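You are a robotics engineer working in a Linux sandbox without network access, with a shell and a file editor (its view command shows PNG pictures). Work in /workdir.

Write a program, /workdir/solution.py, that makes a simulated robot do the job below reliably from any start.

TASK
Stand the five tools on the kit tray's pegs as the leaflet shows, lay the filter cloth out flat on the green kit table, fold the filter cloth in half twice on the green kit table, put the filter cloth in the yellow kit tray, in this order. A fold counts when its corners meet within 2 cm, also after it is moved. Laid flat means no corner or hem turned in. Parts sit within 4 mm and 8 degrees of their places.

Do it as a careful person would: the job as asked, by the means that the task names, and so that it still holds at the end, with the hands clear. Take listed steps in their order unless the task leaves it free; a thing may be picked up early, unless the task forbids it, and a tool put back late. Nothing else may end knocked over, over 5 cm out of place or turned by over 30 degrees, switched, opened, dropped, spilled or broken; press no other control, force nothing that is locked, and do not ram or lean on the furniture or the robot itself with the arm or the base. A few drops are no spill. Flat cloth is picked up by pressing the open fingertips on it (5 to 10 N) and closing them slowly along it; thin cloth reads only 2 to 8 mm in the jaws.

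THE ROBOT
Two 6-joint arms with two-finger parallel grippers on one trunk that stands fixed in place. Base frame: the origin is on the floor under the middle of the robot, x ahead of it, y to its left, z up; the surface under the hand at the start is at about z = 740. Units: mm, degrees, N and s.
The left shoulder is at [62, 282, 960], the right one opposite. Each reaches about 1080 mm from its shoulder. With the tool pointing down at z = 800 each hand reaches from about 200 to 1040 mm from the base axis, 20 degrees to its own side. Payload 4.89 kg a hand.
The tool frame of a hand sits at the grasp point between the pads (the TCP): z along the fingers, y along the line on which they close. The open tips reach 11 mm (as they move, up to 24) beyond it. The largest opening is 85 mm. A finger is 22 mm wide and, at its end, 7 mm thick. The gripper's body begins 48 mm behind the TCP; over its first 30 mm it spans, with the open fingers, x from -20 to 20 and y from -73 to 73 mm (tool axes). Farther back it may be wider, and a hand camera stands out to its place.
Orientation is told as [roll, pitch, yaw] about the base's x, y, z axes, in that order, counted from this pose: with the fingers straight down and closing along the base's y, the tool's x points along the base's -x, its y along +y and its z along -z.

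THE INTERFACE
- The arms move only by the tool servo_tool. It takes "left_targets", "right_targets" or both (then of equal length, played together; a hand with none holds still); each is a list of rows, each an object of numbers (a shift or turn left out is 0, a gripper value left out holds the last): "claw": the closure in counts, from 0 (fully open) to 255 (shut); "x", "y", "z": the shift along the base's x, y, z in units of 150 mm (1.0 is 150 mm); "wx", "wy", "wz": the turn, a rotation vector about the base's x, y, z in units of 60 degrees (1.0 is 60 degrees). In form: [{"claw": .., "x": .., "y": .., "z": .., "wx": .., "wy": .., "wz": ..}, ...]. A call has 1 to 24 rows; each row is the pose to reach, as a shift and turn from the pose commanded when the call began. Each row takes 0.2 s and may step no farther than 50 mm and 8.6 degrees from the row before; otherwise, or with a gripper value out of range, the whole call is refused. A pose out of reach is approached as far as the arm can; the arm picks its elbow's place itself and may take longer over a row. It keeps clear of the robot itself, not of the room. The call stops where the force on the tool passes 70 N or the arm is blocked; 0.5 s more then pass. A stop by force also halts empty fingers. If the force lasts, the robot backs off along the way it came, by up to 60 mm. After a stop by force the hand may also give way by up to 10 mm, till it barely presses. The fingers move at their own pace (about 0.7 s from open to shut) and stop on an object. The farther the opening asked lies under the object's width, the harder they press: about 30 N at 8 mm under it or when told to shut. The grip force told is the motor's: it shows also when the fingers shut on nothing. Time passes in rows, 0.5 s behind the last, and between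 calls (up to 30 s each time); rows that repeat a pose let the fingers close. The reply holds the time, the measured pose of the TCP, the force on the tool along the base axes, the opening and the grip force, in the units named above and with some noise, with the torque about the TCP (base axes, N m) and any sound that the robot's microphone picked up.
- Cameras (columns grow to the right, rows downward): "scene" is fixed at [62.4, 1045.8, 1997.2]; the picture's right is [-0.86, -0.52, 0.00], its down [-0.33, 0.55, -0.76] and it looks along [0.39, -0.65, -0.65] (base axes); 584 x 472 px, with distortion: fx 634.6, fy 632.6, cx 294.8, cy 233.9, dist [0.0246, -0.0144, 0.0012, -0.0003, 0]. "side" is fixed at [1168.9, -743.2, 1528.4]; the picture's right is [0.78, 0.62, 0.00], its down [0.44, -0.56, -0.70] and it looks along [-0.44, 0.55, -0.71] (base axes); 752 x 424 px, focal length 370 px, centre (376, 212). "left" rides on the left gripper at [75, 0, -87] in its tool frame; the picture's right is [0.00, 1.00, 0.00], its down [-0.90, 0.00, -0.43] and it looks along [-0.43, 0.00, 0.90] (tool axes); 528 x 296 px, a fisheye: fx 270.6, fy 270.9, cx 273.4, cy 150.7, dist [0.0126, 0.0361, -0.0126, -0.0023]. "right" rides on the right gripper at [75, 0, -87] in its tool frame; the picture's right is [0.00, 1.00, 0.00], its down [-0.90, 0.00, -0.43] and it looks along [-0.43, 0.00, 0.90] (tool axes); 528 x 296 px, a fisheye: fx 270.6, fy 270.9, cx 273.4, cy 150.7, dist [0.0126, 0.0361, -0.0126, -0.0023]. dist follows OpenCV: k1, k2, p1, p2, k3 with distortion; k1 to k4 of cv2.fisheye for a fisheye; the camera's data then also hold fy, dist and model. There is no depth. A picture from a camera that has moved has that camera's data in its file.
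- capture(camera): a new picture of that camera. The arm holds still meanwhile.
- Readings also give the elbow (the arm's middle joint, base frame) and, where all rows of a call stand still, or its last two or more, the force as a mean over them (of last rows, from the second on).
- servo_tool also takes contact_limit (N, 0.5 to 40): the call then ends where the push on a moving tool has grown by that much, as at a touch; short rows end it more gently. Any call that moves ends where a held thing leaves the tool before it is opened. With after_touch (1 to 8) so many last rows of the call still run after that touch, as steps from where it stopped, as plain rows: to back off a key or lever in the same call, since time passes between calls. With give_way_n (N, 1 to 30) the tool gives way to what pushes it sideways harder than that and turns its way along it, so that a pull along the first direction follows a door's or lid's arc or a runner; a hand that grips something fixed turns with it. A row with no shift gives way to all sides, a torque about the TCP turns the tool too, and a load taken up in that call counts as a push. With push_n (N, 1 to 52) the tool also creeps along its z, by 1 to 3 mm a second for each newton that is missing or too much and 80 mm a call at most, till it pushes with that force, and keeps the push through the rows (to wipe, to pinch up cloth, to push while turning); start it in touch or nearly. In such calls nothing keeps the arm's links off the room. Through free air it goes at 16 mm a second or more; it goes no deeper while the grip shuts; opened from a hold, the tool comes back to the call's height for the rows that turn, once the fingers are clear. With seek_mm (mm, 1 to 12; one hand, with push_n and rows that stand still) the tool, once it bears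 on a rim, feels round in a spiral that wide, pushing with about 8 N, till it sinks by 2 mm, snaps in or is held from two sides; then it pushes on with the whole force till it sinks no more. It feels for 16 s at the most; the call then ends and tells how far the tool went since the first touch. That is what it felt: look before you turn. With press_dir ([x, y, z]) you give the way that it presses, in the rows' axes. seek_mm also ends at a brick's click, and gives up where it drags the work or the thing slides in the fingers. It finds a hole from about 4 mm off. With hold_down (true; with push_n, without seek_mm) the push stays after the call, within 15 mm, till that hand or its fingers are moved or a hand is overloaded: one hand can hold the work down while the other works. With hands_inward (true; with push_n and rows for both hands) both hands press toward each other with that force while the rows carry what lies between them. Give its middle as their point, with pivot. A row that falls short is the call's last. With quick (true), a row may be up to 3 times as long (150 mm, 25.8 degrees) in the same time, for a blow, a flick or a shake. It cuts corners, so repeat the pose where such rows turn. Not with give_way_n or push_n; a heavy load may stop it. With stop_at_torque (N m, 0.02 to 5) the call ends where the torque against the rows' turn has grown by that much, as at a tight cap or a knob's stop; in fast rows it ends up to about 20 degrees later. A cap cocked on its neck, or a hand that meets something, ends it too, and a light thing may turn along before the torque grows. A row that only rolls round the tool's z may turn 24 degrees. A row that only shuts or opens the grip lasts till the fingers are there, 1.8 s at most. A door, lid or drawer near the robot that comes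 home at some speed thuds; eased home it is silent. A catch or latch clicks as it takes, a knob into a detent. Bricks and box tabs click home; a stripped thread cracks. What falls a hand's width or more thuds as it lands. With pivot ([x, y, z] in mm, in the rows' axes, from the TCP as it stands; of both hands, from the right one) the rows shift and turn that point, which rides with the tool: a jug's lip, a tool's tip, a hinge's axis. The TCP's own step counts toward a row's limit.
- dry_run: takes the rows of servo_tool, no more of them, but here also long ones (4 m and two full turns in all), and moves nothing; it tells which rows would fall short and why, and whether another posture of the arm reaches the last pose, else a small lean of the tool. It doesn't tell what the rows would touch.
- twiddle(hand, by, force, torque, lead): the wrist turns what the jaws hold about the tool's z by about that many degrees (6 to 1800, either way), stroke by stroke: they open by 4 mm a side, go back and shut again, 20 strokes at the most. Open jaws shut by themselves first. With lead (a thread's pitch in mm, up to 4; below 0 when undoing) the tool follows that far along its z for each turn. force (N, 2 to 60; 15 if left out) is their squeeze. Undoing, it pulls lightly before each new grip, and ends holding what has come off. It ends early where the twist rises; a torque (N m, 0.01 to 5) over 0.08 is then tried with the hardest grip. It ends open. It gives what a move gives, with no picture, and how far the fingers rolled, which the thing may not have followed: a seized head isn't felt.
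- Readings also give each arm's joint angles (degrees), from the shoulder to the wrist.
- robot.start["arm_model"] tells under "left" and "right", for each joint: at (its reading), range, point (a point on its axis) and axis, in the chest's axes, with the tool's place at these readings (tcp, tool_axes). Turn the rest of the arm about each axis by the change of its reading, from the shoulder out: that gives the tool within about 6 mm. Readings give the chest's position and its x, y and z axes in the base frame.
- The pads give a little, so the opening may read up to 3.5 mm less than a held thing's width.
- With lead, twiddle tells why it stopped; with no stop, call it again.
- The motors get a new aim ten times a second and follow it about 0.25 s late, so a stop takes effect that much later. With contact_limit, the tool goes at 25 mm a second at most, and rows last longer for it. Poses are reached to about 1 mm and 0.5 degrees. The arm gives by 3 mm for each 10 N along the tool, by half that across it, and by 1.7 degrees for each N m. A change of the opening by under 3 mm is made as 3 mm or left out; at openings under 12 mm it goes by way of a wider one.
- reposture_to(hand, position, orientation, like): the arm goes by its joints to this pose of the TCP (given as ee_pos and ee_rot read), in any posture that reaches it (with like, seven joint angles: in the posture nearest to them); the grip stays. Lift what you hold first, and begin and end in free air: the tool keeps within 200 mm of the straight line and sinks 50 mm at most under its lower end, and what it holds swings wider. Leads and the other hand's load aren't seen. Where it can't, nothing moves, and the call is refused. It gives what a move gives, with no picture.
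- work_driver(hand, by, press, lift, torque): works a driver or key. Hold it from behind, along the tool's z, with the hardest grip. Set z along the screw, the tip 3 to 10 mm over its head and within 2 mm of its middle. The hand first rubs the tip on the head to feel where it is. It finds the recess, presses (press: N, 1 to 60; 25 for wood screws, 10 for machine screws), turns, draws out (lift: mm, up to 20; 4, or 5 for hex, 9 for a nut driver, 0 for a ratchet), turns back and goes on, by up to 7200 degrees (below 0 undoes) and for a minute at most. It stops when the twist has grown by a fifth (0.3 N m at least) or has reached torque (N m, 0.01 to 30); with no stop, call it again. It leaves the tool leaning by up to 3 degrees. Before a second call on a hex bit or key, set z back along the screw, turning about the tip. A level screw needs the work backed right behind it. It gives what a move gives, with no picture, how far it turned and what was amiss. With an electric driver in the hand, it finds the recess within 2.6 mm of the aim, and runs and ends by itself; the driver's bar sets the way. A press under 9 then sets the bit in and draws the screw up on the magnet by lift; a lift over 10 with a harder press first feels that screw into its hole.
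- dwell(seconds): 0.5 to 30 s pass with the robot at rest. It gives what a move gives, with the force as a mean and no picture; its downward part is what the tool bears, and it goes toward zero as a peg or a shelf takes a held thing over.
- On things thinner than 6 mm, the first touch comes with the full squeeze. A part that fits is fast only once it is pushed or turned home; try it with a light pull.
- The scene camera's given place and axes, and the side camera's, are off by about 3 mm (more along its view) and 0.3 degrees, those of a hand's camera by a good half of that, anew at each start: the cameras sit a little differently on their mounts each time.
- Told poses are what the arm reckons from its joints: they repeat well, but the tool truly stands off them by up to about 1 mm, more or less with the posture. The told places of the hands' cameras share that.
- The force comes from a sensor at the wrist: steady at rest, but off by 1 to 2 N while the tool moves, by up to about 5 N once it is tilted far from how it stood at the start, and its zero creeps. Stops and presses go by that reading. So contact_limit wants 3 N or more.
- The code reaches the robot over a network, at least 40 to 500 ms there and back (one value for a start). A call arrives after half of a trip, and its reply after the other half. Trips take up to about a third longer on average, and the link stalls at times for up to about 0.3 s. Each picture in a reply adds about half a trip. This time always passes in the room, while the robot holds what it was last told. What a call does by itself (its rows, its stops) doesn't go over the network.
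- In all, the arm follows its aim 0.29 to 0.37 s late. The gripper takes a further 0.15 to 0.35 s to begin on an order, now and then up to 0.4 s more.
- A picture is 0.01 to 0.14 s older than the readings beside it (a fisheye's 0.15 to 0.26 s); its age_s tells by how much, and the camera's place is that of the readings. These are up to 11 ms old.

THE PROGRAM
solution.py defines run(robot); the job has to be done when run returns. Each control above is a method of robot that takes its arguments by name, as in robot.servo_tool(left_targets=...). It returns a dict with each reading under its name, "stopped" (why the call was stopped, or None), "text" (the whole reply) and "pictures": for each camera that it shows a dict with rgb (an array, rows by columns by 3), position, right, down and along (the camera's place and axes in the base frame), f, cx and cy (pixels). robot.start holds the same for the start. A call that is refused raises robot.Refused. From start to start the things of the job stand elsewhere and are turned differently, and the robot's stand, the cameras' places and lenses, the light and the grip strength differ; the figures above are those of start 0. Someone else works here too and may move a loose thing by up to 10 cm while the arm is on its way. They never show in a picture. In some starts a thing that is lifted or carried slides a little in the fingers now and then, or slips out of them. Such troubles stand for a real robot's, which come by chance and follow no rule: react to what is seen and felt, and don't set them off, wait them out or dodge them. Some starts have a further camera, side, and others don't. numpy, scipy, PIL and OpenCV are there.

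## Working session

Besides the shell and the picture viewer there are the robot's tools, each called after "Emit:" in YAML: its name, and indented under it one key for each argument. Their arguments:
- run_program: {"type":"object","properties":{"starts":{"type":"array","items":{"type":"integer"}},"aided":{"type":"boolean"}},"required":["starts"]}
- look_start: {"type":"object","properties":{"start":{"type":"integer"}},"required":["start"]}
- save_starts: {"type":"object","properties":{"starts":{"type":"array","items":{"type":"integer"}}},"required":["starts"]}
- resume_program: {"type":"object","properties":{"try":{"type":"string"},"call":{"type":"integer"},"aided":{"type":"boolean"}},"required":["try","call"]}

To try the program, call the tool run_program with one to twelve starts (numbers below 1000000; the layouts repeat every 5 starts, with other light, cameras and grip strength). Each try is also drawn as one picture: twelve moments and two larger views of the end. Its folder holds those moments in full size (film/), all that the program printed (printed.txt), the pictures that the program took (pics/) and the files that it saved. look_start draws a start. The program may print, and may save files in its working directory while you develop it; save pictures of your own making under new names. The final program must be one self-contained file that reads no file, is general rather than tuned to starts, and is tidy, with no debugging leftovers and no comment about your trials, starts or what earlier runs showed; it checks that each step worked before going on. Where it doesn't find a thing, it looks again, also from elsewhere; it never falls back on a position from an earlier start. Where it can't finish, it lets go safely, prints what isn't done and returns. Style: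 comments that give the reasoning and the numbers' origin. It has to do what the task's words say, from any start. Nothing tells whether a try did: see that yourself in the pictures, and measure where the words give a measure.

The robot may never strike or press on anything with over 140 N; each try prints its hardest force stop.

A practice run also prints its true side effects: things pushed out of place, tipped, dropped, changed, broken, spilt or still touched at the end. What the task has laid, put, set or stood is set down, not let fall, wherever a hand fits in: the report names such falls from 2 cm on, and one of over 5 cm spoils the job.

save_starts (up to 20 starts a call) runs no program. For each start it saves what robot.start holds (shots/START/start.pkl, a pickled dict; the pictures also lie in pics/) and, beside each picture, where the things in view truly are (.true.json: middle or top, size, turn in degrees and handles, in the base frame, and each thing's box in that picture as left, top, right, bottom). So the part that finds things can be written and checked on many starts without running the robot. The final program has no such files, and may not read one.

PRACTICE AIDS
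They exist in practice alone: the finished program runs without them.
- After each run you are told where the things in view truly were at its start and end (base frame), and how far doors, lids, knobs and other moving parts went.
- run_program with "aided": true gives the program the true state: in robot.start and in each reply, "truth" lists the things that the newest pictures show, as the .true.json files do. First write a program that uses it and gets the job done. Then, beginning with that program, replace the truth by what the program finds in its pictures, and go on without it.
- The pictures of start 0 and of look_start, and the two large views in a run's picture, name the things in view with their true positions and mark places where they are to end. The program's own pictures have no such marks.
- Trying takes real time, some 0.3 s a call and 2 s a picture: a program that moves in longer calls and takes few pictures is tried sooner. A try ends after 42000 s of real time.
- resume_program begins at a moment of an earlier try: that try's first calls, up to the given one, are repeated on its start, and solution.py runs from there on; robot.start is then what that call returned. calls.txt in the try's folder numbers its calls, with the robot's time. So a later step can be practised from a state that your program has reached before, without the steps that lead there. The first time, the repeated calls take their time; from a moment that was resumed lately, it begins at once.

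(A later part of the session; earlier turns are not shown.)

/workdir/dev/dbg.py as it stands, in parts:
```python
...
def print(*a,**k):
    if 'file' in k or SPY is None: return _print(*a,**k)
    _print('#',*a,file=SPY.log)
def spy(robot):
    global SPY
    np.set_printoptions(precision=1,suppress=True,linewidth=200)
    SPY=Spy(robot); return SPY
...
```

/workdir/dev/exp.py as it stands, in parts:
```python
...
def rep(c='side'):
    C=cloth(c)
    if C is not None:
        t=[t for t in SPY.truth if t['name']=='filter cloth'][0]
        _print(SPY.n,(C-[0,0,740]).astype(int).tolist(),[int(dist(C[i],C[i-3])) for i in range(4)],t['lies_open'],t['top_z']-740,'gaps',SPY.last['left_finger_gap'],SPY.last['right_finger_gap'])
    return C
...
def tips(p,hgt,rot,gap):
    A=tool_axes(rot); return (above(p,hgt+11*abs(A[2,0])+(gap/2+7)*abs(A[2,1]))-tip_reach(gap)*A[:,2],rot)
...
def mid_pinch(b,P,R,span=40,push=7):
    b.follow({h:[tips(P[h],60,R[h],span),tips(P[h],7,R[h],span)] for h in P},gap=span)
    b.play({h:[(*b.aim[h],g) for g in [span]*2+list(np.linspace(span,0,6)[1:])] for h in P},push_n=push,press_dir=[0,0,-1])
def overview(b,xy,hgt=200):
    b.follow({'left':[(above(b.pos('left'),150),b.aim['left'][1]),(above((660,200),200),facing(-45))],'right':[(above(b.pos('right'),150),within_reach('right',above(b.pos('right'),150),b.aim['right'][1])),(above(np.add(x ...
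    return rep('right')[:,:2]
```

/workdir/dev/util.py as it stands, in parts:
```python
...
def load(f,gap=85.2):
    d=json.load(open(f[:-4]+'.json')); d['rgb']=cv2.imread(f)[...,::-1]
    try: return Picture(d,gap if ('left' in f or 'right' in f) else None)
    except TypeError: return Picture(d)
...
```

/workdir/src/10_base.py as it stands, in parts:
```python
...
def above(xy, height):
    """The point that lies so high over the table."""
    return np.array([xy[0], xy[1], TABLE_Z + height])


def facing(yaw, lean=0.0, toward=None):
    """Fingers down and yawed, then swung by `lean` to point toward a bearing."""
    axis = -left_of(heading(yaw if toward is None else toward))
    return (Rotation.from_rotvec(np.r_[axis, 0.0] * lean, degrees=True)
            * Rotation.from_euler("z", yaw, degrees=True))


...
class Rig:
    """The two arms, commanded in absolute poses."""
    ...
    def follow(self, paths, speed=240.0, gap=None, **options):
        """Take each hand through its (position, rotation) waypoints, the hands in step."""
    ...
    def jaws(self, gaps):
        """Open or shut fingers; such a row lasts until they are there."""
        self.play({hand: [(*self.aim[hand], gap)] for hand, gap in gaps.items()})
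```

```bash
cd /workdir && cat src/40_tools.py
```

```text
# --------------------------------------------------------------------------
# The tools.  Only the right hand reaches the pegs, so the left one sets
# down within its reach those that stand too far to the left.
# --------------------------------------------------------------------------
# Above the 1 to 2 N by which the force reading is off in motion.
TOUCH = 5.0
# A tool may slide down in the fingers by about this much and still be held.
SAG = 15.0
# Both hands reach this spot, and it is well away from the table's edge.
MEETING = np.array([780.0, -70.0])


class ToolWork:
    def __init__(self, bench):
        self.bench = bench
        self.rig = bench.rig
        self.held = None

    def wanted_yaw(self, tool):
        """The leaflet's view from above has the crevice tool's slot along the row, the upholstery tool's across."""
        return self.bench.tray.place[2] + (0.0 if tool.name == "upholstery tool" else 90.0)

    def grip_for(self, hand, tool):
        """The hand's rotation for the best grip on a standing tool; None if it can't reach or has no room.

        A flat tool is taken by its faces, which sets its yaw exactly.  A far one is reached by leaning
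        the hand about the line on which the fingers close, which leaves the pads upright.
        """
        pos = above(tool.place, tool.grip_height + self.bench.floor(tool.place))
        over = pos + (tool.height - tool.grip_height + 34) * UP
        way = self.bench.low_way(tool.place, MEETING, tool)
        farthest = above(max(way, key=lambda spot: dist(spot, arm_base(hand)[:2])), tool.grip_height + 20)
        yaws = outward(hand, pos) + np.arange(-90, 91, 15) if tool.round else tool.place[2] + np.array([0, 180])
        others = self.bench.obstacles(but=tool)
        grips = []
        for yaw, lean in itertools.product(yaws, range(0, 31, 5)):
            rot = facing(yaw, lean)
            if reach_margin(hand, over, rot) < 8 or reach_margin(hand, farthest, rot) < 16:
                continue
            room = clearance(others, *hand_spheres(pos, rot, tool.grip_width + 22))
            if room > (3 if hand == "right" and tool.place[1] > 0 else -3):
                # A leaning hand is wider, which on the way may force the tool up over its neighbours.
                room = min(room, *(clearance(others, *hand_spheres(above(spot, tool.grip_height + 14), rot, tool.grip_width))
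                                   for spot in way[:12]))
                grips.append((min(room, 14.0) - 0.2 * lean - 0.03 * abs(wrap(yaw - self.wanted_yaw(tool))), rot))
        return max(grips, key=lambda grip: grip[0], default=(0, None))[1]

    def free_spot(self, tool, near):
        """A bare place on the table that both hands reach."""
        spots = np.array([(x, y) for x in range(700, 820, 20) for y in range(-180, 61, 20)], float)
        spots = np.array([s for s in spots if all(reach_margin(h, above(s, 190), facing(0)) > 10 for h in HANDS)])
        return spots[np.argmax(np.minimum(self.bench.room(spots, but=tool), 120) - 0.05 * np.linalg.norm(spots - near, axis=1))]

    def holds(self, hand, tool):
        return abs(self.rig.gap(hand) - tool.grip_width) < 0.4 * tool.grip_width

    def pick(self, hand, tool):
        """Take a standing tool and lift it clear."""
        rig, bench = self.rig, self.bench
        floor = bench.floor(tool.place)
        for _ in range(3):
            rot = self.grip_for(hand, tool)
            if rot is None:
                raise Beyond(f"the {tool.name} is out of the {hand} hand's reach")
            # From just over the tool it is seen once more, as it may have been moved meanwhile.
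            bench.travel_alone(hand, above(tool.place[:2] - 70 * tool_axes(rot)[:2, 2], floor + tool.height + 32), rot)
            views = [rig.picture(hand)]
            place = tool.fit(views, tool.place, floor=floor)
            if tool.match(views, tool.solid(place, floor)) < 0.5:
                raise Trouble(f"the {tool.name} is no longer where it was")
            moved, tool.place = dist(place[:2], tool.place[:2]), place
            if moved < 10:
                break
        if not tool.round:
            rot = yawed(wrap(tool.place[2] - yaw_of(rot), 180)) * rot
        rig.move(hand, above(tool.place, floor + tool.height + 28), rot, gap=tool.grip_width + 22)
        if rig.move(hand, above(tool.place, floor + tool.grip_height), contact_limit=TOUCH):
            raise Trouble(f"the fingers touched something on the way down to the {tool.name}")
        rig.jaws({hand: 0.0})
        if not self.holds(hand, tool):
            raise Trouble(f"the fingers missed the {tool.name}")
        self.held = hand

    def foot_in_hand(self, hand, tool, picture):
        """By how much the foot of a held tool has slid along the pads, as a shift on the table."""
        pos, turned = self.rig.pos(hand), yawed(yaw_of(self.rig.rot(hand)))

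        def solid(seat):
            rings = tool.rings @ Rotation.from_euler("y", seat[1], degrees=True).as_matrix().T
            return pos + (rings + [seat[0], 0, -tool.grip_height]) @ turned.as_matrix().T
        seat = climb(lambda s: class_counts(*silhouette(picture, solid(s))) @ tool.weights, [0, 0], [4, 4], 5)
        print(tool.name, "seat", seat, tool.match([picture], solid(seat)))  # DBG
        if abs(seat[1]) > 8 or abs(seat[0]) > 7:
            raise Trouble(f"the {tool.name} hangs askew in the {hand} hand")
        # The picture tells the shift to about 1.5 mm, so a lesser one is no news.
        return turned.apply([seat[0] * (abs(seat[0]) > 2.5), 0, 0])[:2]

    def carry(self, hand, tool, spots, yaw, last=0.0, least=14.0):
        """Take the held tool to some spots in turn and bring the hand to a yaw.

        Its foot stays as low as clears everything, so that it has little way to fall and to roll if it slips.
        """
        rig = self.rig
        start, rot = rig.aim[hand]
        obstacles = self.bench.obstacles(but=tool)
        spots = np.vstack([self.bench.low_way(start, spots[0], tool), *spots[1:]])
        # The hand turns where there is most room.
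        shares = np.r_[0.0, np.clip(self.bench.room(spots[1:], but=tool), 15, 100).cumsum()]
        rots = [yawed(wrap(yaw - yaw_of(rot)) * share / shares[-1]) * rot for share in shares]

        def lowest(spot, rot):
            for foot in np.arange(least, 160.0, 6.0) + self.bench.floor(spot):
                load = tool.solid(np.r_[spot, yaw_of(rot)], foot)[:, ::2].reshape(-1, 3)
                load = np.vstack([load, (load[:12] + above(spot, foot)) / 2])
                hand_room = clearance(obstacles, *hand_spheres(above(spot, foot + tool.grip_height), rot, rig.gap(hand)))
                if min(clearance(obstacles, load - SAG * UP, 0.0), hand_room) > 4:
                    break
            return foot
        feet = np.array([lowest(spot, rot) for spot, rot in zip(spots, rots)])
        feet = ndimage.maximum_filter1d(np.r_[feet[:-1], max(feet[-1], last)], 3)
        feet = (feet - 14.0 * np.abs(np.subtract.outer(range(len(feet)), range(len(feet))))).max(axis=1)
        way = [(above(spot, foot + tool.grip_height), rot) for spot, foot, rot in zip(spots, feet, rots)]
        stopped = rig.follow({hand: [(pos, within_reach(hand, pos, rot)) for pos, rot in way]}, speed=145)
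        if stopped or not self.holds(hand, tool):
            raise Trouble(stopped or f"the {tool.name} has left the {hand} hand")

    def let_go(self, hand, tool):
        """Open by a little only, as neighbours may stand close, and rise clear of the tool."""
        self.held = None
        self.rig.jaws({hand: min(self.rig.gap(hand) + 10, MAX_GAP)})
        pos = self.rig.aim[hand][0] + (tool.height - tool.grip_height + 45) * UP
        self.rig.move(hand, pos, within_reach(hand, pos, self.rig.aim[hand][1]), speed=150)

    def set_down(self, hand, tool, spot, yaw, **how):
        self.carry(hand, tool, [spot], yaw, **how)
        self.rig.move(hand, above(spot, tool.grip_height - 8), speed=25, contact_limit=TOUCH)
        self.let_go(hand, tool)
        tool.place = np.r_[spot, yaw]

    def pass_over(self, tool):
        """The left hand stands the tool within the right one's reach."""
        self.pick("left", tool)
        yaw = yaw_of(self.rig.aim["left"][1])
        if tool_axes(self.rig.aim["left"][1])[2, 2] < -0.99 and not tool.round:
            yaw += wrap(self.wanted_yaw(tool) - yaw, 180)
        self.set_down("left", tool, self.free_spot(tool, MEETING), yaw)

    def put_on_peg(self, tool):
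        rig, bench = self.rig, self.bench
        self.pick("right", tool)
        yaw, peg = self.wanted_yaw(tool), bench.peg(tool)
        ahead = heading(bench.tray.place[2])
        # With the peg off to one side of the fingers, one picture shows both it and the held tool.
        spots = [peg - 75 * ahead] if tool.name != "upholstery tool" else [peg - 85 * ahead + 10 * left_of(ahead),
                                                                           peg - 85 * ahead - 30 * left_of(ahead),
                                                                           peg - 65 * left_of(ahead)]
        spots[-1] = spots[-1] + 25 * heading(yaw)
        self.carry("right", tool, spots, yaw, last=TRAY_WALL + SAG + 5)
        picture = rig.picture("right")
        aim = peg - self.foot_in_hand("right", tool, picture)
        found = find_peg(picture, peg)
        print(tool.name, "peg", None if found is None else found - peg)  # DBG
        if found is None or dist(found, peg) > 3:
            bench.gauged = False
            raise Trouble("the peg is no longer where it was")
        self.feel_onto_peg(tool, aim)
        self.let_go("right", tool)
        tool.place = np.r_[peg, yaw]

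    def feel_onto_peg(self, tool, aim):
        """Lower the held tool over its peg, which it fits to little more than 1 mm.

        The tray is loose and would follow a rubbing search.  So if the socket's rim lands on the peg, the
        tool is lifted and put down again a little aside, first along the pads, which don't centre it.
        """
        rig = self.rig
        hover, rot = tool.grip_height + TRAY_WALL + SAG, rig.aim["right"][1]
        for aside in [(0, 0), (1.6, 0), (-1.6, 0), (0.8, 1.4), (-0.8, -1.4), (0.8, -1.4), (-0.8, 1.4), (3.2, 0), (-3.2, 0)]:
            spot = from_frame(np.r_[aim, yaw_of(rot)], aside)
            stopped = rig.follow({"right": [(above(rig.aim["right"][0], hover), rot), (above(spot, hover), rot)]}, speed=130)
            rig.move("right", above(spot, tool.grip_height - 4), speed=20, contact_limit=TOUCH)
            if stopped or not self.holds("right", tool):
                raise Trouble(stopped or f"the {tool.name} has left the right hand")
            hover = rig.pos("right")[2] - TABLE_Z + 3
            print("tap", aside, hover - 3 - tool.grip_height)  # DBG
            if hover - 3 - tool.grip_height < PEG_TOP - 5:
                return
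        raise Trouble(f"the {tool.name} does not go onto its peg")

    # ---- a tool that has fallen over ----

    def plan_raising(self, tool):
        """A grip on a fallen tool's socket and the way to where it is set down: (hand, waypoints, upright).

        The hand leans toward the tool's mouth, so that a quarter turn stands the tool up and leaves the
        hand leaning the other way.  Where no arm can do that, the tool is first laid down at a better place.
        """
        rot, foot = resting(tool.rings, tool.place)
        axis = rot[:, 2]
        socket = foot + 21 * axis + self.bench.floor(tool.place) * UP
        across = unit(np.cross(UP, axis))
        obstacles = self.bench.obstacles(but=tool)
        table = [((self.bench.front + 400, 0, 0), np.array([400.0, 1000.0]), 0.0)]
        spot = self.free_spot(tool, (730, -110))
        raised = Rotation.from_rotvec(-across * np.arccos(axis[2]))
        plans = []
        for hand, lean, side, roll in itertools.product(HANDS, (45, 35, 25, 0, -25, -45), (1, -1), (0, 15, -15)):
            along = Rotation.from_rotvec(across * (90 + lean), degrees=True).apply(axis)
            axes = np.array([np.cross(side * across, along), side * across, along]).T
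            grip = Rotation.from_rotvec(axis * roll, degrees=True) * Rotation.from_matrix(axes @ TOOL_AXES)
            # The socket's middle lies 9 mm up the pads, which keeps the tips off the table.
            pos = socket - (14 + 0.3 * abs(roll)) * tool_axes(grip)[:, 2]
            lifted = pos + 60 * UP
            room = clearance(obstacles, *hand_spheres(pos, grip, 54))
            if min(reach_margin(hand, p, grip) for p in (pos, lifted)) < 4 or room < -4:
                continue
            for upright, yaw, high in itertools.product((True, False), range(-180, 180, 20), (0, 130)):
                turn = yawed(yaw) * (raised if upright else Rotation.identity())
                if (lean < 25 or roll) if upright else abs(wrap(bearing(turn.apply(axis)) - 180)) > 100:
                    continue
                end = above(spot, 21 if upright else 19) + turn.apply(pos - socket)
                cost = (300 * (not upright) + abs(lean - 45 * upright) + 3 * abs(roll) + 0.2 * abs(yaw) - 10 * min(room, 6)
                        + 0.1 * np.degrees(grip.magnitude()) + high)
                plans.append((cost, hand, [(pos, grip), (lifted + high * UP, grip),
                                           (np.r_[end[:2], lifted[2] + high], turn * grip), (end, turn * grip)], upright))
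        for _, hand, way, upright in sorted(plans, key=lambda plan: plan[0]):
            load = way[0][1].inv().apply(socket + np.outer([0, 0.5, 1], (tool.height - 21) * axis) - way[0][0])
            if reach_margin(hand, *way[-1]) > 4 and all(
                    reach_margin(hand, pos, rot) > 4 and clearance(obstacles + table, *hand_spheres(pos, rot, 50)) > 0
                    and clearance(obstacles, pos + rot.apply(load), 20.0) > 5 for pos, rot in poses_along(way[1:])):
                return hand, way, upright
        raise Beyond(f"the fallen {tool.name} is out of reach")

    def raise_fallen(self, tool):
        rig, bench = self.rig, self.bench
        middle = from_frame(tool.place, [0.4 * tool.height, 0])
        hand = min(HANDS, key=lambda h: dist(middle, arm_base(h)[:2]))
        views = []
        for aside in (-70, 70):
            pos = above(middle + [0, aside], 170)
            bench.travel_alone(hand, pos, within_reach(hand, pos, facing(0)))
            views.append(rig.picture(hand))
        tool.place = None
        tool.place = bench.find_tool(tool, views)
        if tool.place is None or len(tool.place) == 3:
            return
        hand, (grip, lifted, over, end), upright = self.plan_raising(tool)
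        bench.travel_alone(hand, *lifted, gap=54)
        rig.move(hand, grip[0] + 32 * UP)
        if rig.move(hand, *grip, contact_limit=TOUCH) and dist(rig.pos(hand), grip[0]) > 6:
            raise Trouble(f"the fingers touched something on the way down to the fallen {tool.name}")
        rig.jaws({hand: 0.0})
        if not 28 < rig.gap(hand) < 48:
            raise Trouble(f"the fingers missed the fallen {tool.name}")
        stopped = rig.follow({hand: [lifted, over, (end[0] + 18 * UP, end[1])]}, speed=140)
        if stopped:
            raise Trouble(stopped)
        rig.move(hand, end[0] - 12 * UP, speed=25, contact_limit=TOUCH)
        self.withdraw(hand, 60.0)
        bench.survey(1)

    def withdraw(self, hand, gap):
        """Open the fingers, draw them back along their length and rise."""
        self.rig.jaws({hand: min(gap, MAX_GAP)})
        pos, rot = self.rig.aim[hand]
        back = pos - 50 * tool_axes(rot)[:, 2] + 10 * UP
        self.rig.follow({hand: [(p, within_reach(hand, p, rot)) for p, _ in
                                poses_along([(pos, rot), (back, rot), (above(back, max(back[2] - TABLE_Z, 170)), rot)])]})

    # ---- the whole step ----

    def misplaced(self):
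        """Look at the row from two sides; gives the tools that are not seen on their pegs as wanted."""
        bench, views = self.bench, []
        for aside in (-60, 60):
            pos = above(from_frame(bench.tray.place, (75, aside)), 200)
            bench.travel_alone("right", pos, within_reach("right", pos, facing(bench.tray.place[2])))
            views.append(self.rig.picture("right"))
        wrong = []
        for tool in bench.tools:
            wanted = np.r_[bench.peg(tool), self.wanted_yaw(tool)]
            place = tool.fit(views, wanted, step=4.0, floor=TRAY_FLOOR)
            print(tool.name, place - wanted, tool.match(views, tool.solid(place, TRAY_FLOOR)))  # DBG
            if (tool.match(views, tool.solid(place, TRAY_FLOOR)) < 0.35 or dist(place[:2], wanted[:2]) > 6
                    or abs(place[2] - wanted[2]) > 8):
                wrong.append(tool)
        return wrong

    def recover(self, tool):
        """Set down what a hand still holds, to take it anew; else free the hands and look at everything."""
        rig, hand = self.rig, self.held
        if hand is not None and self.holds(hand, tool):
            return self.set_down(hand, tool, self.free_spot(tool, MEETING), yaw_of(rig.aim[hand][1]), least=SAG + 7)
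        self.held = None
        for hand in HANDS:
            if rig.pos(hand)[2] < TABLE_Z + 160:
                self.withdraw(hand, rig.gap(hand) + 12)
        self.bench.survey()

    def stand(self, tool):
        """Work on a tool until it is on its peg, or can't be found or reached."""
        troubled, in_vain = False, 0
        for _ in range(30):
            try:
                if troubled:
                    self.recover(tool)
                troubled = False
                if tool.place is None:
                    self.bench.survey(len(LOOKOUTS))
                    if tool.place is None:
                        raise Beyond(f"the {tool.name} is not in sight")
                elif not self.bench.gauged:
                    self.bench.gauge_tray()
                elif len(tool.place) > 3:
                    self.raise_fallen(tool)
                elif self.grip_for("right", tool) is None:
                    self.pass_over(tool)
                else:
                    return self.put_on_peg(tool)
            except Trouble as trouble:
                print(f"{tool.name}: {trouble}")
                troubled = True
                in_vain += isinstance(trouble, Beyond)
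                if in_vain == 2:
                    break
        self.recover(tool)

    def stand_all(self):
        """Stand the tools on their pegs in the leaflet's order; gives those with which that failed."""
        todo = self.bench.tools
        for again in (False, True):
            if again:
                self.bench.survey()
            for tool in todo:
                self.stand(tool)
            todo = self.misplaced()
            if not todo:
                break
        return todo
```

```bash
cd /workdir && cat dev/dbg.py dev/exp.py dev/mk.sh dev/ev.py dev/util.py dev/show.py; tail -60 solution.py; ls runs
```

```text
import time, pickle
T0=time.time()
class Spy:
    def __init__(s,r): s.r=r; s.start=r.start; s.Refused=r.Refused; s.log=open('log.txt','w',buffering=1); s.last=r.start; s.meta=[]; s.rig=None; s.n=0
    def where(s):
        import sys
        f=sys._getframe(2); n=[]
        while f and f.f_code.co_name!='run':
            if f.f_code.co_name not in('play','follow','move','shift','picture','<listcomp>','travel','travel_alone'): n.append(f.f_code.co_name)
            if isinstance(f.f_locals.get('self'),Rig): s.rig=f.f_locals['self']
            f=f.f_back
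        return '<'.join(n[:2])
    def servo_tool(s,**k):
        if time.time()-T0>LIMIT: raise SystemError('dev time limit')
        r=s.last=s.r.servo_tool(**k); s.n+=1
        t=' '.join('%s %s %s F%s g%.1f'%(h[0].upper(),np.round(np.subtract(r[h+'_ee_pos'],[0,0,740]),1).tolist(),np.round(r[h+'_ee_rot']).astype(int).tolist(),np.round(r[h+'_contact_force']).astype(int).tolist(),r[h+'_finger_gap']) for h in HANDS if h+'_targets' in k).replace(', ',',')
        extra=[l.replace('the force on the tool changed by as much as was asked','TOUCH').split('; the commanded')[0][:150] for l in r['text'].split('\n') if not l.startswith(('left_','right_','chest','time_s','left joints','right joints'))]
        print(s.n,'t%.0f/%d'%(r['time_s'],time.time()-T0),s.where(),t,*extra,file=s.log)
        return r
    def capture(s,camera):
        r=s.r.capture(camera=camera); s.n+=1; w=s.where()
        tr=r.get('truth'); tr=tr['things'] if isinstance(tr,dict) else tr
        s.truth=tr; c=[t for t in tr or [] if t['name']=='filter cloth']
        s.meta.append(dict(n=s.n,cam=camera,where=w,gap=s.last.get(camera+'_finger_gap'),truth=tr,state={k:v for k,v in s.last.items() if k.endswith(('ee_pos','ee_rot','gap','time_s'))},mount=s.rig.mount_error.get(camera) if s.rig else None))
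        pickle.dump(s.meta,open('meta.pkl','wb'))
        print(s.n,'PIC',len(s.meta)-1,camera,w,*([str((np.array(c[0]['own_corners'])-[0,0,740]).astype(int).tolist()).replace(' ',''),c[0]['lies_open'],c[0]['top_z']-740] if c and SHOWCLOTH else []),file=s.log)
        return r
    def __getattr__(s,n): return getattr(s.r,n)
SHOWCLOTH=True
LIMIT=1200
_print=print
SPY=None
def print(*a,**k):
    if 'file' in k or SPY is None: return _print(*a,**k)
    _print('#',*a,file=SPY.log)
def spy(robot):
    global SPY
    np.set_printoptions(precision=1,suppress=True,linewidth=200)
    SPY=Spy(robot); return SPY
def cloth(c='side'):
    SPY.capture(camera=c)
    for t in SPY.truth or []:
        if t['name']=='filter cloth': return np.array(t['own_corners'])

def press_drag(b,paths,rots=None,force=4,step=12):
    rots=rots or {h:facing(0) for h in paths}
    R={h:within_reach(h,above(max(p,key=lambda q:dist(q,arm_base(h)[:2])),60),rots[h]) for h,p in paths.items()}
    b.follow({h:[(above(p[0],80),R[h]),(above(p[0],30),R[h])] for h,p in paths.items()},gap=0)
    n=[int(max(dist(p[i],p[i+1]) for p in paths.values())/step)+1 for i in range(len(next(iter(paths.values())))-1)]
    b.play({h:[(above(p[0],30),R[h],None)]*2+[(above(np.add(p[i],np.subtract(p[i+1],p[i])*k/m),30),R[h],None) for i,m in enumerate(n) for k in range(1,m+1)] for h,p in paths.items()},push_n=force,press_dir=[0,0,-1])
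    b.follow({h:[(b.aim[h][0]+50*UP,R[h])] for h in paths})
def tipto(p,rot): return (np.asarray(p,float)-23.6*tool_axes(rot)[:,2],rot)
def sideways(h,lean): return facing(-90*SIDE[h],lean,0)
def rep(c='side'):
    C=cloth(c)
    if C is not None:
        t=[t for t in SPY.truth if t['name']=='filter cloth'][0]
        _print(SPY.n,(C-[0,0,740]).astype(int).tolist(),[int(dist(C[i],C[i-3])) for i in range(4)],t['lies_open'],t['top_z']-740,'gaps',SPY.last['left_finger_gap'],SPY.last['right_finger_gap'])
    return C
def pinch_rot(h,p,inward):
    c=[(lean+0.05*abs(wrap(yaw-outward(h,p))),facing(yaw,s*lean)) for yaw in (bearing(inward)+90,bearing(inward)-90) for s in (1,-1) for lean in range(0,45,3) if reach_margin(h,above(p,90),facing(yaw,s*lean))>6]
    return min(c,key=lambda t:t[0])[1]
def tips(p,hgt,rot,gap):
    A=tool_axes(rot); return (above(p,hgt+11*abs(A[2,0])+(gap/2+7)*abs(A[2,1]))-tip_reach(gap)*A[:,2],rot)
def hem_pinch(b,G,span=40,out=2,push=7):
    R={h:pinch_rot(h,*g) for h,g in G.items()}
    mid=lambda h,g:G[h][0]+G[h][1]*(span-out-g/2)
    b.follow({h:[tips(mid(h,span),60,R[h],span),tips(mid(h,span),6,R[h],span)] for h in G},gap=span)
    gs=[span]*2+list(np.linspace(span,0,7)[1:])
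    b.play({h:[(*tips(mid(h,g0),6,R[h],span),g) for g0,g in zip([span]+gs,gs+[0])] for h in G},push_n=push,press_dir=[0,0,-1])
    return R
def look(b,h,xy,hgt=150,yaw=0,lean=0):
    p=above(xy,hgt); b.move(h,p,within_reach(h,p,facing(yaw,lean)),gap=85); return rep(h)
def unpinch(b,G,span=44,push=5):
    R={h:b.aim[h][1] for h in G}
    gs=[None]*2+list(np.linspace(0,span,7)[1:])+[span]
    b.play({h:[(*tips(G[h][0]-G[h][1]*(g0 or 0)/2,6,R[h],0),g) for g0,g in zip([0]+gs,gs)] for h in G},push_n=push,press_dir=[0,0,-1])
    b.follow({h:[(b.aim[h][0]+60*UP,within_reach(h,b.aim[h][0]+60*UP,R[h]))] for h in G})
def mid_pinch(b,P,R,span=40,push=7):
    b.follow({h:[tips(P[h],60,R[h],span),tips(P[h],7,R[h],span)] for h in P},gap=span)
    b.play({h:[(*b.aim[h],g) for g in [span]*2+list(np.linspace(span,0,6)[1:])] for h in P},push_n=push,press_dir=[0,0,-1])
def overview(b,xy,hgt=200):
    b.follow({'left':[(above(b.pos('left'),150),b.aim['left'][1]),(above((660,200),200),facing(-45))],'right':[(above(b.pos('right'),150),within_reach('right',above(b.pos('right'),150),b.aim['right'][1])),(above(np.add(xy,(35,0)),hgt),facing(0,-10))]},gap=85)
    return rep('right')[:,:2]
#!/bin/bash
# usage: dev/mk.sh < main   -> solution.py = src + dbg + main
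cd /workdir; cat src/*.py dev/dbg.py dev/exp.py - > solution.py; python3 -m py_compile solution.py; date
# events of a run: troubles, and what moved (aided)
import pickle,sys,glob,numpy as np
d=sorted(glob.glob('/workdir/runs/%03d_start%s'%(int(sys.argv[1]),sys.argv[2] if len(sys.argv)>2 else '*')))[0]
M={m['n']:m for m in pickle.load(open(d+'/meta.pkl','rb'))}; K={}; prev=''
for l in open(d+'/log.txt').read().split('\n'):
    if l.startswith('#'):
        if ':' in l: print(prev[:120])
        print(l.split('; the comm')[0][:150])
    elif ' PIC ' in l:
        m=M[int(l.split()[0])]
        for t in m['truth'] or []:
            if 'tilt' not in t: continue
            k=t['name']
            if k in K and np.linalg.norm(np.subtract(t['centre'],K[k]))>3: print('    @',m['n'],'pic',l.split()[2],k,np.array(t['centre'],int).tolist(),'tilt',t['tilt'],'yaw',t['yaw'])
            K[k]=t['centre']
    else: prev=l
import sys,glob,json,os,cv2,numpy as np
sys.path.insert(0,'/workdir/dev')
from mont import mont
def lib():
    g={}
    exec(compile(''.join(open(f).read() for f in sorted(glob.glob('/workdir/src/*.py'))),'lib','exec'),g); return g
globals().update({k:v for k,v in lib().items() if k[0]!='_'})
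def rundir(n): return glob.glob('/workdir/runs/%03d_*'%n)[0]
def load(f,gap=85.2):
    d=json.load(open(f[:-4]+'.json')); d['rgb']=cv2.imread(f)[...,::-1]
    try: return Picture(d,gap if ('left' in f or 'right' in f) else None)
    except TypeError: return Picture(d)
def pic(run,n,gap=85.2): return load(glob.glob(rundir(run)+'/pics/%03d_*.png'%n)[0],gap)
import pickle
def rdir(run,start=None): return sorted(glob.glob('/workdir/runs/%03d_start%s'%(run,'*' if start is None else start)))[0]
class shots:
    def __init__(s,run,start=None):
        d=rdir(run,start); s.meta=pickle.load(open(d+'/meta.pkl','rb'))
        s.files=sorted(glob.glob(d+'/pics/*.png'),key=lambda f:int(os.path.basename(f).split('_')[0]))[-len(s.meta):]
    def __len__(s): return len(s.meta)
    def __getitem__(s,i):
        m=s.meta[i]; f=s.files[i]; d=json.load(open(f[:-4]+'.json')); d['rgb']=cv2.imread(f)[...,::-1]
        p=Picture(d,m['gap'] if m['gap'] is not None else 85,m['mount'] if m['mount'] is not None else np.zeros(6)); p.meta=m; return p
PAL=np.array([[255,0,255],[0,140,0],[255,0,0],[0,100,255],[0,255,255],[0,0,0],[128,128,128],[200,230,255]],np.uint8)
def bgr(p): return p.rgb[...,::-1].copy()
def draw(p,solid,im=None,s=1):
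    im=cv2.resize(bgr(p),None,fx=s,fy=s,interpolation=cv2.INTER_CUBIC) if im is None else im
    for r in p.project(solid): cv2.polylines(im,[np.round((r+0.5)*s-0.5).astype(np.int32)],True,(0,255,255))
    return im
np.set_printoptions(precision=1,suppress=True,linewidth=200)
from util import *
# show.py run start idxlist [cols] [width]
run=int(sys.argv[1]) if sys.argv[1]!='last' else int(sorted(glob.glob('/workdir/runs/*'))[-1].split('/')[-1][:3])
a=sys.argv[2:]+[None]*5
S=shots(run,None if a[0] in(None,'-') else a[0]); cols,w=int(a[2] or 3),int(a[3] or 440)
idx=range(len(S)) if a[1] in(None,'-') else [i for t in a[1].split(',') for i in (range(int(t.split(':')[0]),min(len(S),int(t.split(':')[1])+1)) if ':' in t else [int(t)])]
ims=[]
for k in idx:
    i=cv2.imread(S.files[k]); s=min(w/i.shape[1],w*0.565/i.shape[0]); i=cv2.resize(i,None,fx=s,fy=s,interpolation=cv2.INTER_AREA if s<1 else cv2.INTER_CUBIC)
    cv2.putText(i,'%d %s %s'%(k,S.meta[k]['cam'],S.meta[k]['where']),(2,12),0,0.45,(255,0,255),1); ims.append(i)
cv2.imwrite('/workdir/tmp/a.png',mont(ims,cols))
    b.follow({h:[(b.aim[h][0]+50*UP,R[h])] for h in paths})
def tipto(p,rot): return (np.asarray(p,float)-23.6*tool_axes(rot)[:,2],rot)
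def sideways(h,lean): return facing(-90*SIDE[h],lean,0)
def rep(c='side'):
    C=cloth(c)
    if C is not None:
        t=[t for t in SPY.truth if t['name']=='filter cloth'][0]
        _print(SPY.n,(C-[0,0,740]).astype(int).tolist(),[int(dist(C[i],C[i-3])) for i in range(4)],t['lies_open'],t['top_z']-740,'gaps',SPY.last['left_finger_gap'],SPY.last['right_finger_gap'])
    return C
def pinch_rot(h,p,inward):
    c=[(lean+0.05*abs(wrap(yaw-outward(h,p))),facing(yaw,s*lean)) for yaw in (bearing(inward)+90,bearing(inward)-90) for s in (1,-1) for lean in range(0,45,3) if reach_margin(h,above(p,90),facing(yaw,s*lean))>6]
    return min(c,key=lambda t:t[0])[1]
def tips(p,hgt,rot,gap):
    A=tool_axes(rot); return (above(p,hgt+11*abs(A[2,0])+(gap/2+7)*abs(A[2,1]))-tip_reach(gap)*A[:,2],rot)
def hem_pinch(b,G,span=40,out=2,push=7):
    R={h:pinch_rot(h,*g) for h,g in G.items()}
    mid=lambda h,g:G[h][0]+G[h][1]*(span-out-g/2)
    b.follow({h:[tips(mid(h,span),60,R[h],span),tips(mid(h,span),6,R[h],span)] for h in G},gap=span)
    gs=[span]*2+list(np.linspace(span,0,7)[1:])
    b.play({h:[(*tips(mid(h,g0),6,R[h],span),g) for g0,g in zip([span]+gs,gs+[0])] for h in G},push_n=push,press_dir=[0,0,-1])
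    return R
def look(b,h,xy,hgt=150,yaw=0,lean=0):
    p=above(xy,hgt); b.move(h,p,within_reach(h,p,facing(yaw,lean)),gap=85); return rep(h)
def unpinch(b,G,span=44,push=5):
    R={h:b.aim[h][1] for h in G}
    gs=[None]*2+list(np.linspace(0,span,7)[1:])+[span]
    b.play({h:[(*tips(G[h][0]-G[h][1]*(g0 or 0)/2,6,R[h],0),g) for g0,g in zip([0]+gs,gs)] for h in G},push_n=push,press_dir=[0,0,-1])
    b.follow({h:[(b.aim[h][0]+60*UP,within_reach(h,b.aim[h][0]+60*UP,R[h]))] for h in G})
def mid_pinch(b,P,R,span=40,push=7):
    b.follow({h:[tips(P[h],60,R[h],span),tips(P[h],7,R[h],span)] for h in P},gap=span)
    b.play({h:[(*b.aim[h],g) for g in [span]*2+list(np.linspace(span,0,6)[1:])] for h in P},push_n=push,press_dir=[0,0,-1])
def overview(b,xy,hgt=200):
    b.follow({'left':[(above(b.pos('left'),150),b.aim['left'][1]),(above((660,200),200),facing(-45))],'right':[(above(b.pos('right'),150),within_reach('right',above(b.pos('right'),150),b.aim['right'][1])),(above(np.add(xy,(35,0)),hgt),facing(0,-10))]},gap=85)
    return rep('right')[:,:2]
def run(robot):
    b=Rig(spy(robot))
    C=np.array([[960,-281],[951,11],[599,2],[613,-291.]]); a=unit(C[1]-C[0]+C[2]-C[3])
    P={'right':(C[0]+C[3])/2+18*a,'left':(C[1]+C[2])/2-18*a}; a0=bearing(a)
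    mid_pinch(b,P,{h:facing(a0-180) for h in P})
    def pose(h,mid,ang,z):
        p=np.array(mid)+SIDE[h]*W/2*heading(ang)
        return tips(p,z,within_reach(h,above(p,z+24),ROT(h,ang),10),0)
    W=dist(*P.values()); m=sum(P.values())/2; ROT=lambda h,ang:facing(ang-180)
    b.follow({h:[pose(h,m,a0,190),pose(h,(763,-180),150,190),pose(h,(763,-250),180,175)] for h in P},speed=150)
    rep('left')
    b.follow({h:[pose(h,(763,y),180,z) for y,z in ((-245,160),(-190,130),(-70,20),(-40,10))] for h in P},speed=150)
    b.jaws({h:20 for h in P})
    b.follow({h:[pose(h,(763,y),180,z) for y,z in ((-10,12),(-10,50))] for h in P},speed=150)
    C=overview(b,(763,-110))
    e=C.mean(0); a=left_of(unit(C[0]+C[3]-C[1]-C[2])); a0=bearing(a)
    P={'right':e+20*a,'left':e+140*a}; ROT=lambda h,ang:facing(ang-180*(h=='left'),15)
    b.follow({h:[tips(P[h]+[0,30*SIDE[h]],120,ROT(h,a0),40)] for h in P})
    mid_pinch(b,P,{h:ROT(h,a0) for h in P},span=45)
    W=dist(*P.values()); m=sum(P.values())/2
    b.follow({h:[pose(h,m,a0,145),pose(h,(630,-110),90,145)] for h in P},speed=150)
    rep('right')
    b.follow({h:[pose(h,(x,-110),90,z) for x,z in ((635,130),(690,100),(780,22),(800,14))] for h in P},speed=150)
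    b.jaws({h:24 for h in P})
    b.follow({h:[pose(h,(x,-110),90,z) for x,z in ((830,16),(830,50))] for h in P},speed=150)
    C=overview(b,(750,-110),130); rep('side')
002_start1
003_start0
004_start0
005_start0
006_start0
007_start0
008_start1
008_start2
008_start4
009_start0
010_start3
011_start0
012_start0
013_start0
014_start0
015_start0
016_start0
```

```bash
cd /workdir && nproc && free -g | head -2 && cat tmp/mj.py && python3 -c "import mujoco; print(mujoco.__version__)"; cat runs/016_start0/log.txt; cat runs/016_start0/printed.txt
```

```text
2
               total        used        free      shared  buff/cache   available
Mem:               3           0           3           0           0           3
import mujoco,time,numpy as np,sys
def build(nx,ny,dt,young,solver,sc,integ='Euler'):
    return mujoco.MjModel.from_xml_string(f'''<mujoco><option timestep="{dt}" solver="{solver}" tolerance="1e-6" iterations="40" integrator="{integ}" viscosity="0.0"/><size memory="200M"/>
<worldbody><geom type="box" size=".36 .64 .02" pos=".959 -.1 -.02" friction="0.6"/>
<flexcomp name="c" type="grid" dim="2" count="{nx} {ny} 1" spacing="{.29/(nx-1)} {.345/(ny-1)} .01" pos=".715 -.1 .0015" radius="0.001" mass="0.03">
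<edge equality="true" damping="0.001" solref="{2*dt} 1"/><contact selfcollide="{sc}" internal="false" solref="{2*dt} 1" friction="0.6"/><elasticity young="{young}" poisson="0" thickness="0.001" elastic2d="bend" damping="0"/></flexcomp></worldbody></mujoco>''')
for a in [(13,15,.002,5e4,'CG','auto'),(13,15,.002,5e5,'CG','auto'),(17,20,.002,5e4,'CG','auto')]:
    m=build(*a); d=mujoco.MjData(m); t=time.time(); n=int(.5/a[2]); mujoco.mj_step(m,d,n)
    print(a,(time.time()-t)/.5,d.ncon,np.round(d.flexvert_xpos[0]*1000))
3.10.0
1 t125/15 mid_pinch L [775.1,-10.8,29.3] [0,0,-88] F[1,1,0] g39.6 R [785.6,-267.5,29.4] [0,0,-87] F[-1,-1,0] g40.5
2 t134/98 mid_pinch L [775.3,-10.8,25.5] [0,0,-88] F[1,0,7] g2.4 R [787.0,-268.0,25.5] [0,0,-87] F[-2,0,6] g2.4
3 t139/156  L [634.5,-250.2,195.1] [0,0,0] F[0,0,-1] g2.4 R [890.9,-249.8,195.5] [0,0,0] F[-1,0,0] g2.4
4 PIC 0 left cloth<rep [[911,-242,10],[615,-242,9],[615,-253,8],[905,-245,15]] 0.07 185.0
5 t142/206  L [634.4,-40.4,30.1] [0,0,0] F[1,1,1] g2.4 R [889.8,-39.4,29.9] [0,0,0] F[-1,-1,1] g2.4
6 t144/224 jaws L [634.3,-40.4,30.1] [0,0,0] F[0,0,0] g20.4 R [889.8,-39.5,30.3] [0,0,0] F[-1,0,0] g20.4
7 t145/237  L [634.6,-10.0,69.9] [0,0,0] F[0,1,-1] g20.4 R [888.8,-10.1,71.0] [2,-4,0] F[0,0,-1] g20.4
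8 t147/243 overview L [659.1,199.9,196.3] [0,0,-45] F[0,1,0] g85.2 R [797.4,-110.0,196.6] [0,10,0] F[0,-1,0] g85.2
9 PIC 1 right cloth<rep [[914,-197,1],[616,-197,1],[616,-203,2],[910,-199,1]] 0.51 15.0
10 t151/255  L [762.2,-23.2,140.9] [0,-15,-90] F[0,1,0] g85.2 R [763.3,-214.5,141.0] [0,-15,91] F[0,0,0] g85.2
11 t152/263 mid_pinch L [762.7,-53.7,26.5] [0,-15,-90] F[0,1,1] g45.2 R [763.3,-184.1,27.3] [0,-15,90] F[0,0,0] g45.2
12 t157/329 mid_pinch L [763.2,-53.5,26.9] [0,-15,-90] F[1,0,7] g3.6 R [763.3,-184.5,28.1] [0,-15,90] F[0,1,5] g2.4
13 t159/376  L [629.3,-43.7,166.2] [0,-15,-90] F[0,0,0] g3.2 R [629.2,-175.6,167.2] [0,-14,90] F[0,0,-1] g2.4
14 PIC 2 right cloth<rep [[673,-147,1],[585,-117,-2],[613,-188,9],[631,-176,14]] 0.12 157.0
15 t162/422  L [799.2,-43.3,36.1] [0,-15,-90] F[0,0,1] g3.2 R [800.0,-175.7,35.6] [0,-15,90] F[-1,1,0] g2.4
16 t163/440 jaws L [799.4,-43.5,35.1] [0,-15,-90] F[0,0,0] g24.5 R [799.8,-175.7,35.6] [0,-15,90] F[0,0,0] g24.5
17 t165/456  L [828.9,-43.9,71.5] [0,-15,-90] F[0,1,-1] g24.5 R [829.5,-175.8,71.7] [0,-15,90] F[0,0,0] g24.5
18 t168/466 overview L [659.1,200.3,196.0] [0,0,-45] F[0,0,-1] g84.8 R [784.3,-109.5,125.9] [0,10,0] F[0,0,0] g84.8
19 PIC 3 right cloth<rep [[705,-142,1],[639,-148,5],[669,-190,1],[702,-166,15]] 0.28 25.0
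20 PIC 4 side cloth<rep [[705,-142,1],[639,-148,5],[669,-190,1],[702,-166,15]] 0.28 25.0
4 [[911, -242, 10], [615, -242, 9], [615, -253, 8], [905, -245, 15]] [296, 11, 290, 8] 0.07 185.0 gaps 2.4 2.4
9 [[914, -197, 1], [616, -197, 1], [616, -203, 2], [910, -199, 1]] [298, 6, 294, 4] 0.51 15.0 gaps 85.2 85.2
14 [[673, -147, 1], [585, -117, -2], [613, -188, 9], [631, -176, 14]] [93, 77, 22, 52] 0.12 157.0 gaps 3.2 2.4
19 [[705, -142, 1], [639, -148, 5], [669, -190, 1], [702, -166, 15]] [66, 51, 43, 27] 0.28 25.0 gaps 84.8 84.8
20 [[705, -142, 1], [639, -148, 5], [669, -190, 1], [702, -166, 15]] [66, 51, 43, 27] 0.28 25.0 gaps 84.8 84.8
```

```bash
cd /workdir && python3 - <<'E'
import json,glob
for s in range(0,20):
    f=glob.glob(f'shots/{s}/pics/*left*.true.json') or glob.glob(f'shots/{s}/**/*.true.json',recursive=True)
    d=json.load(open(f[0])); d=d['things'] if isinstance(d,dict) else d
    for t in d:
        if t['name']=='filter cloth': print(s,{k:v for k,v in t.items() if k not in('name','box')} if s<2 else (t['own_corners'],t['lies_open'],t.get('size')))
E
```

```text
0 {'centre': [940.0, 253.0, 772.0], 'corners': [[985.0, 178.0, 784.0], [958.0, 372.0, 774.0], [890.0, 359.0, 779.0], [914.0, 148.0, 754.0]], 'top_z': 828.0, 'own_corners': [[887.0, 219.0, 749.0], [941.0, 145.0, 749.0], [999.0, 251.0, 765.0], [958.0, 372.0, 774.0]], 'lies_open': 0.19}
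1 {'centre': [931.0, 262.0, 774.0], 'corners': [[1003.0, 286.0, 763.0], [890.0, 396.0, 781.0], [843.0, 344.0, 797.0], [950.0, 145.0, 749.0]], 'top_z': 829.0, 'own_corners': [[874.0, 213.0, 749.0], [950.0, 145.0, 749.0], [971.0, 297.0, 805.0], [887.0, 375.0, 766.0]], 'lies_open': 0.22}
2 ([[895.0, 232.0, 764.0], [898.0, 140.0, 768.0], [1014.0, 299.0, 787.0], [921.0, 351.0, 744.0]], 0.18, None)
3 ([[881.0, 214.0, 749.0], [935.0, 151.0, 763.0], [999.0, 293.0, 800.0], [906.0, 338.0, 741.0]], 0.19, None)
4 ([[880.0, 209.0, 741.0], [946.0, 144.0, 741.0], [991.0, 259.0, 791.0], [870.0, 377.0, 748.0]], 0.2, None)
5 ([[887.0, 219.0, 749.0], [941.0, 145.0, 749.0], [999.0, 251.0, 765.0], [958.0, 372.0, 774.0]], 0.19, None)
6 ([[874.0, 213.0, 749.0], [950.0, 145.0, 749.0], [971.0, 297.0, 805.0], [887.0, 375.0, 766.0]], 0.22, None)
7 ([[895.0, 232.0, 764.0], [898.0, 140.0, 768.0], [1014.0, 299.0, 787.0], [921.0, 351.0, 744.0]], 0.18, None)
8 ([[881.0, 214.0, 749.0], [935.0, 151.0, 763.0], [999.0, 293.0, 800.0], [906.0, 338.0, 741.0]], 0.19, None)
9 ([[880.0, 209.0, 741.0], [946.0, 144.0, 741.0], [991.0, 259.0, 791.0], [870.0, 377.0, 748.0]], 0.2, None)
10 ([[887.0, 219.0, 749.0], [941.0, 145.0, 749.0], [999.0, 251.0, 765.0], [958.0, 372.0, 774.0]], 0.19, None)
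11 ([[874.0, 213.0, 749.0], [950.0, 145.0, 749.0], [971.0, 298.0, 805.0], [887.0, 375.0, 766.0]], 0.22, None)
12 ([[895.0, 232.0, 764.0], [898.0, 140.0, 768.0], [1014.0, 299.0, 787.0], [921.0, 351.0, 744.0]], 0.18, None)
13 ([[881.0, 214.0, 749.0], [935.0, 151.0, 763.0], [999.0, 293.0, 800.0], [906.0, 338.0, 741.0]], 0.19, None)
14 ([[880.0, 209.0, 741.0], [946.0, 144.0, 741.0], [991.0, 259.0, 791.0], [869.0, 377.0, 748.0]], 0.2, None)
15 ([[887.0, 219.0, 749.0], [941.0, 145.0, 749.0], [999.0, 251.0, 765.0], [958.0, 372.0, 774.0]], 0.19, None)
16 ([[874.0, 213.0, 749.0], [950.0, 145.0, 749.0], [971.0, 297.0, 805.0], [887.0, 375.0, 766.0]], 0.22, None)
17 ([[895.0, 232.0, 764.0], [898.0, 140.0, 768.0], [1014.0, 299.0, 787.0], [921.0, 351.0, 744.0]], 0.18, None)
18 ([[881.0, 214.0, 749.0], [935.0, 151.0, 763.0], [999.0, 293.0, 800.0], [906.0, 338.0, 741.0]], 0.19, None)
19 ([[880.0, 209.0, 741.0], [946.0, 144.0, 741.0], [991.0, 259.0, 791.0], [870.0, 377.0, 748.0]], 0.2, None)
```

```bash
cd /workdir && dev/mk.sh <<'E'
def run(robot):
    b=Rig(spy(robot)); h='right'
    R=facing(-90); P=np.array([765,-118.])
    b.follow({'left':[(above((600,420),250),facing(0))],h:[tips(P,100,R,80)]},gap=80)
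    mid_pinch(b,{h:P},{h:R},span=80,push=8)
    b.follow({h:[tips(P,60,R,0)]},speed=100)
    rep('side')
    b.follow({h:[tips(P,135,R,0)]},speed=100)
    rep('side'); rep('right')
    b.follow({h:[tips((x,-118),z,R,0) for x,z in ((575,135),(580,45),(640,30),(740,12))]},speed=150)
    b.jaws({h:24})
    b.follow({h:[tips((x,-118),z,R,0) for x,z in ((790,16),(790,50))]},speed=150)
    C=overview(b,(720,-110),130); rep('side')
E
```

```text
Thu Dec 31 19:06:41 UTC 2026
```

Emit:
resume_program:
  try: "runs/016_start0"
  call: 70
  aided: true

```text
start 0: the program ran to its end; ended at 176 s after 14 calls; force stops 0; side effects: none; picture: runs/017_start0/film.png
truly, at the start (base frame, mm): crevice tool middle [763.0, 327.0, 807.0], turned -56.0 degrees; blower cone middle [661.0, 285.0, 792.0], turned -100.0 degrees; dusting brush middle [749.0, 252.0, 778.0], turned -87.0 degrees; stepped adaptor middle [661.0, 145.0, 781.0], turned -68.0 degrees; upholstery tool middle [760.0, 167.0, 777.0], turned -64.0 degrees; filter cloth middle [940.0, 253.0, 772.0], its own corners [[887.0, 219.0, 749.0], [941.0, 145.0, 749.0], [999.0, 251.0, 765.0], [958.0, 372.0, 774.0]], 19% lying open; green kit table top [965.0, -100.0, 740.0], turned -90.0 degrees; yellow kit tray top [762.0, -425.0, 744.0], turned -90.0 degrees; kit tray middle [805.0, -425.0, 755.0], turned -90.0 degrees
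truly, at the end (base frame, mm): crevice tool middle [763.0, 327.0, 807.0], turned -56.0 degrees; blower cone middle [661.0, 285.0, 792.0], turned -100.0 degrees; dusting brush middle [749.0, 252.0, 778.0], turned -87.0 degrees; stepped adaptor middle [661.0, 145.0, 781.0], turned -68.0 degrees; upholstery tool middle [760.0, 167.0, 777.0], turned -64.0 degrees; filter cloth middle [694.0, -118.0, 744.0], its own corners [[623.0, -196.0, 745.0], [619.0, -197.0, 747.0], [621.0, -203.0, 749.0], [625.0, -200.0, 745.0]], 27% lying open; green kit table top [965.0, -100.0, 740.0], turned -90.0 degrees; yellow kit tray top [762.0, -426.0, 744.0], turned -90.0 degrees; kit tray middle [805.0, -426.0, 755.0], turned -90.0 degrees; cloth bin middle [963.0, 254.0, 762.0], turned -80.0 degrees
5 [[861, -199, 1], [671, -198, 1], [671, -205, 2], [857, -201, 1]] [190, 7, 186, 4] 0.33 84.0 gaps 80.1 4.1
7 [[769, -189, 4], [754, -191, 5], [742, -200, 9], [768, -192, 13]] [15, 15, 27, 9] 0.08 159.0 gaps 80.1 4.1
8 [[774, -189, 4], [753, -191, 5], [739, -198, 10], [772, -193, 12]] [21, 16, 33, 9] 0.07 159.0 gaps 80.1 4.1
13 [[623, -196, 5], [619, -197, 7], [621, -203, 9], [625, -200, 5]] [4, 6, 6, 4] 0.27 28.0 gaps 85.2 85.2
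14 [[623, -196, 5], [619, -197, 7], [621, -203, 9], [625, -200, 5]] [4, 6, 6, 4] 0.27 28.0 gaps 85.2 85.2
```

```bash
cd /workdir && cat $(ls -d runs/* | tail -1)/log.txt; python3 dev/show.py last - - 3 440
```

```text
1 t150/297  L [599.9,420.0,249.9] [0,0,0] F[0,1,0] g80.1 R [764.8,-117.5,112.6] [0,0,-90] F[0,0,0] g80.4
2 t152/303 mid_pinch R [765.1,-117.9,19.0] [0,0,-90] F[0,0,0] g80.4
3 t160/454 mid_pinch R [765.5,-118.0,25.9] [0,0,-90] F[0,0,7] g6.5
4 t162/484  R [764.3,-118.6,79.1] [0,0,-90] F[0,0,0] g4.1
5 PIC 0 side cloth<rep [[861,-199,1],[671,-198,1],[671,-205,2],[857,-201,1]] 0.33 84.0
6 t164/513  R [764.4,-118.6,154.0] [0,0,-90] F[0,0,-1] g4.1
7 PIC 1 side cloth<rep [[769,-189,4],[754,-191,5],[742,-200,9],[768,-192,13]] 0.08 159.0
8 PIC 2 right cloth<rep [[774,-189,4],[753,-191,5],[739,-198,10],[772,-193,12]] 0.07 159.0
9 t168/599  R [739.2,-117.9,32.7] [0,0,-90] F[-2,0,3] g4.4
10 t170/619 jaws R [739.3,-118.3,31.5] [0,0,-90] F[-1,0,0] g24.5
11 t171/635  R [789.2,-118.0,69.0] [0,0,-90] F[-1,0,0] g24.5
12 t175/646 overview L [659.7,200.0,199.4] [0,0,-45] F[0,1,0] g85.2 R [754.8,-110.0,125.8] [0,10,0] F[0,-1,0] g85.2
13 PIC 3 right cloth<rep [[623,-196,5],[619,-197,7],[621,-203,9],[625,-200,5]] 0.27 28.0
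14 PIC 4 side cloth<rep [[623,-196,5],[619,-197,7],[621,-203,9],[625,-200,5]] 0.27 28.0
```

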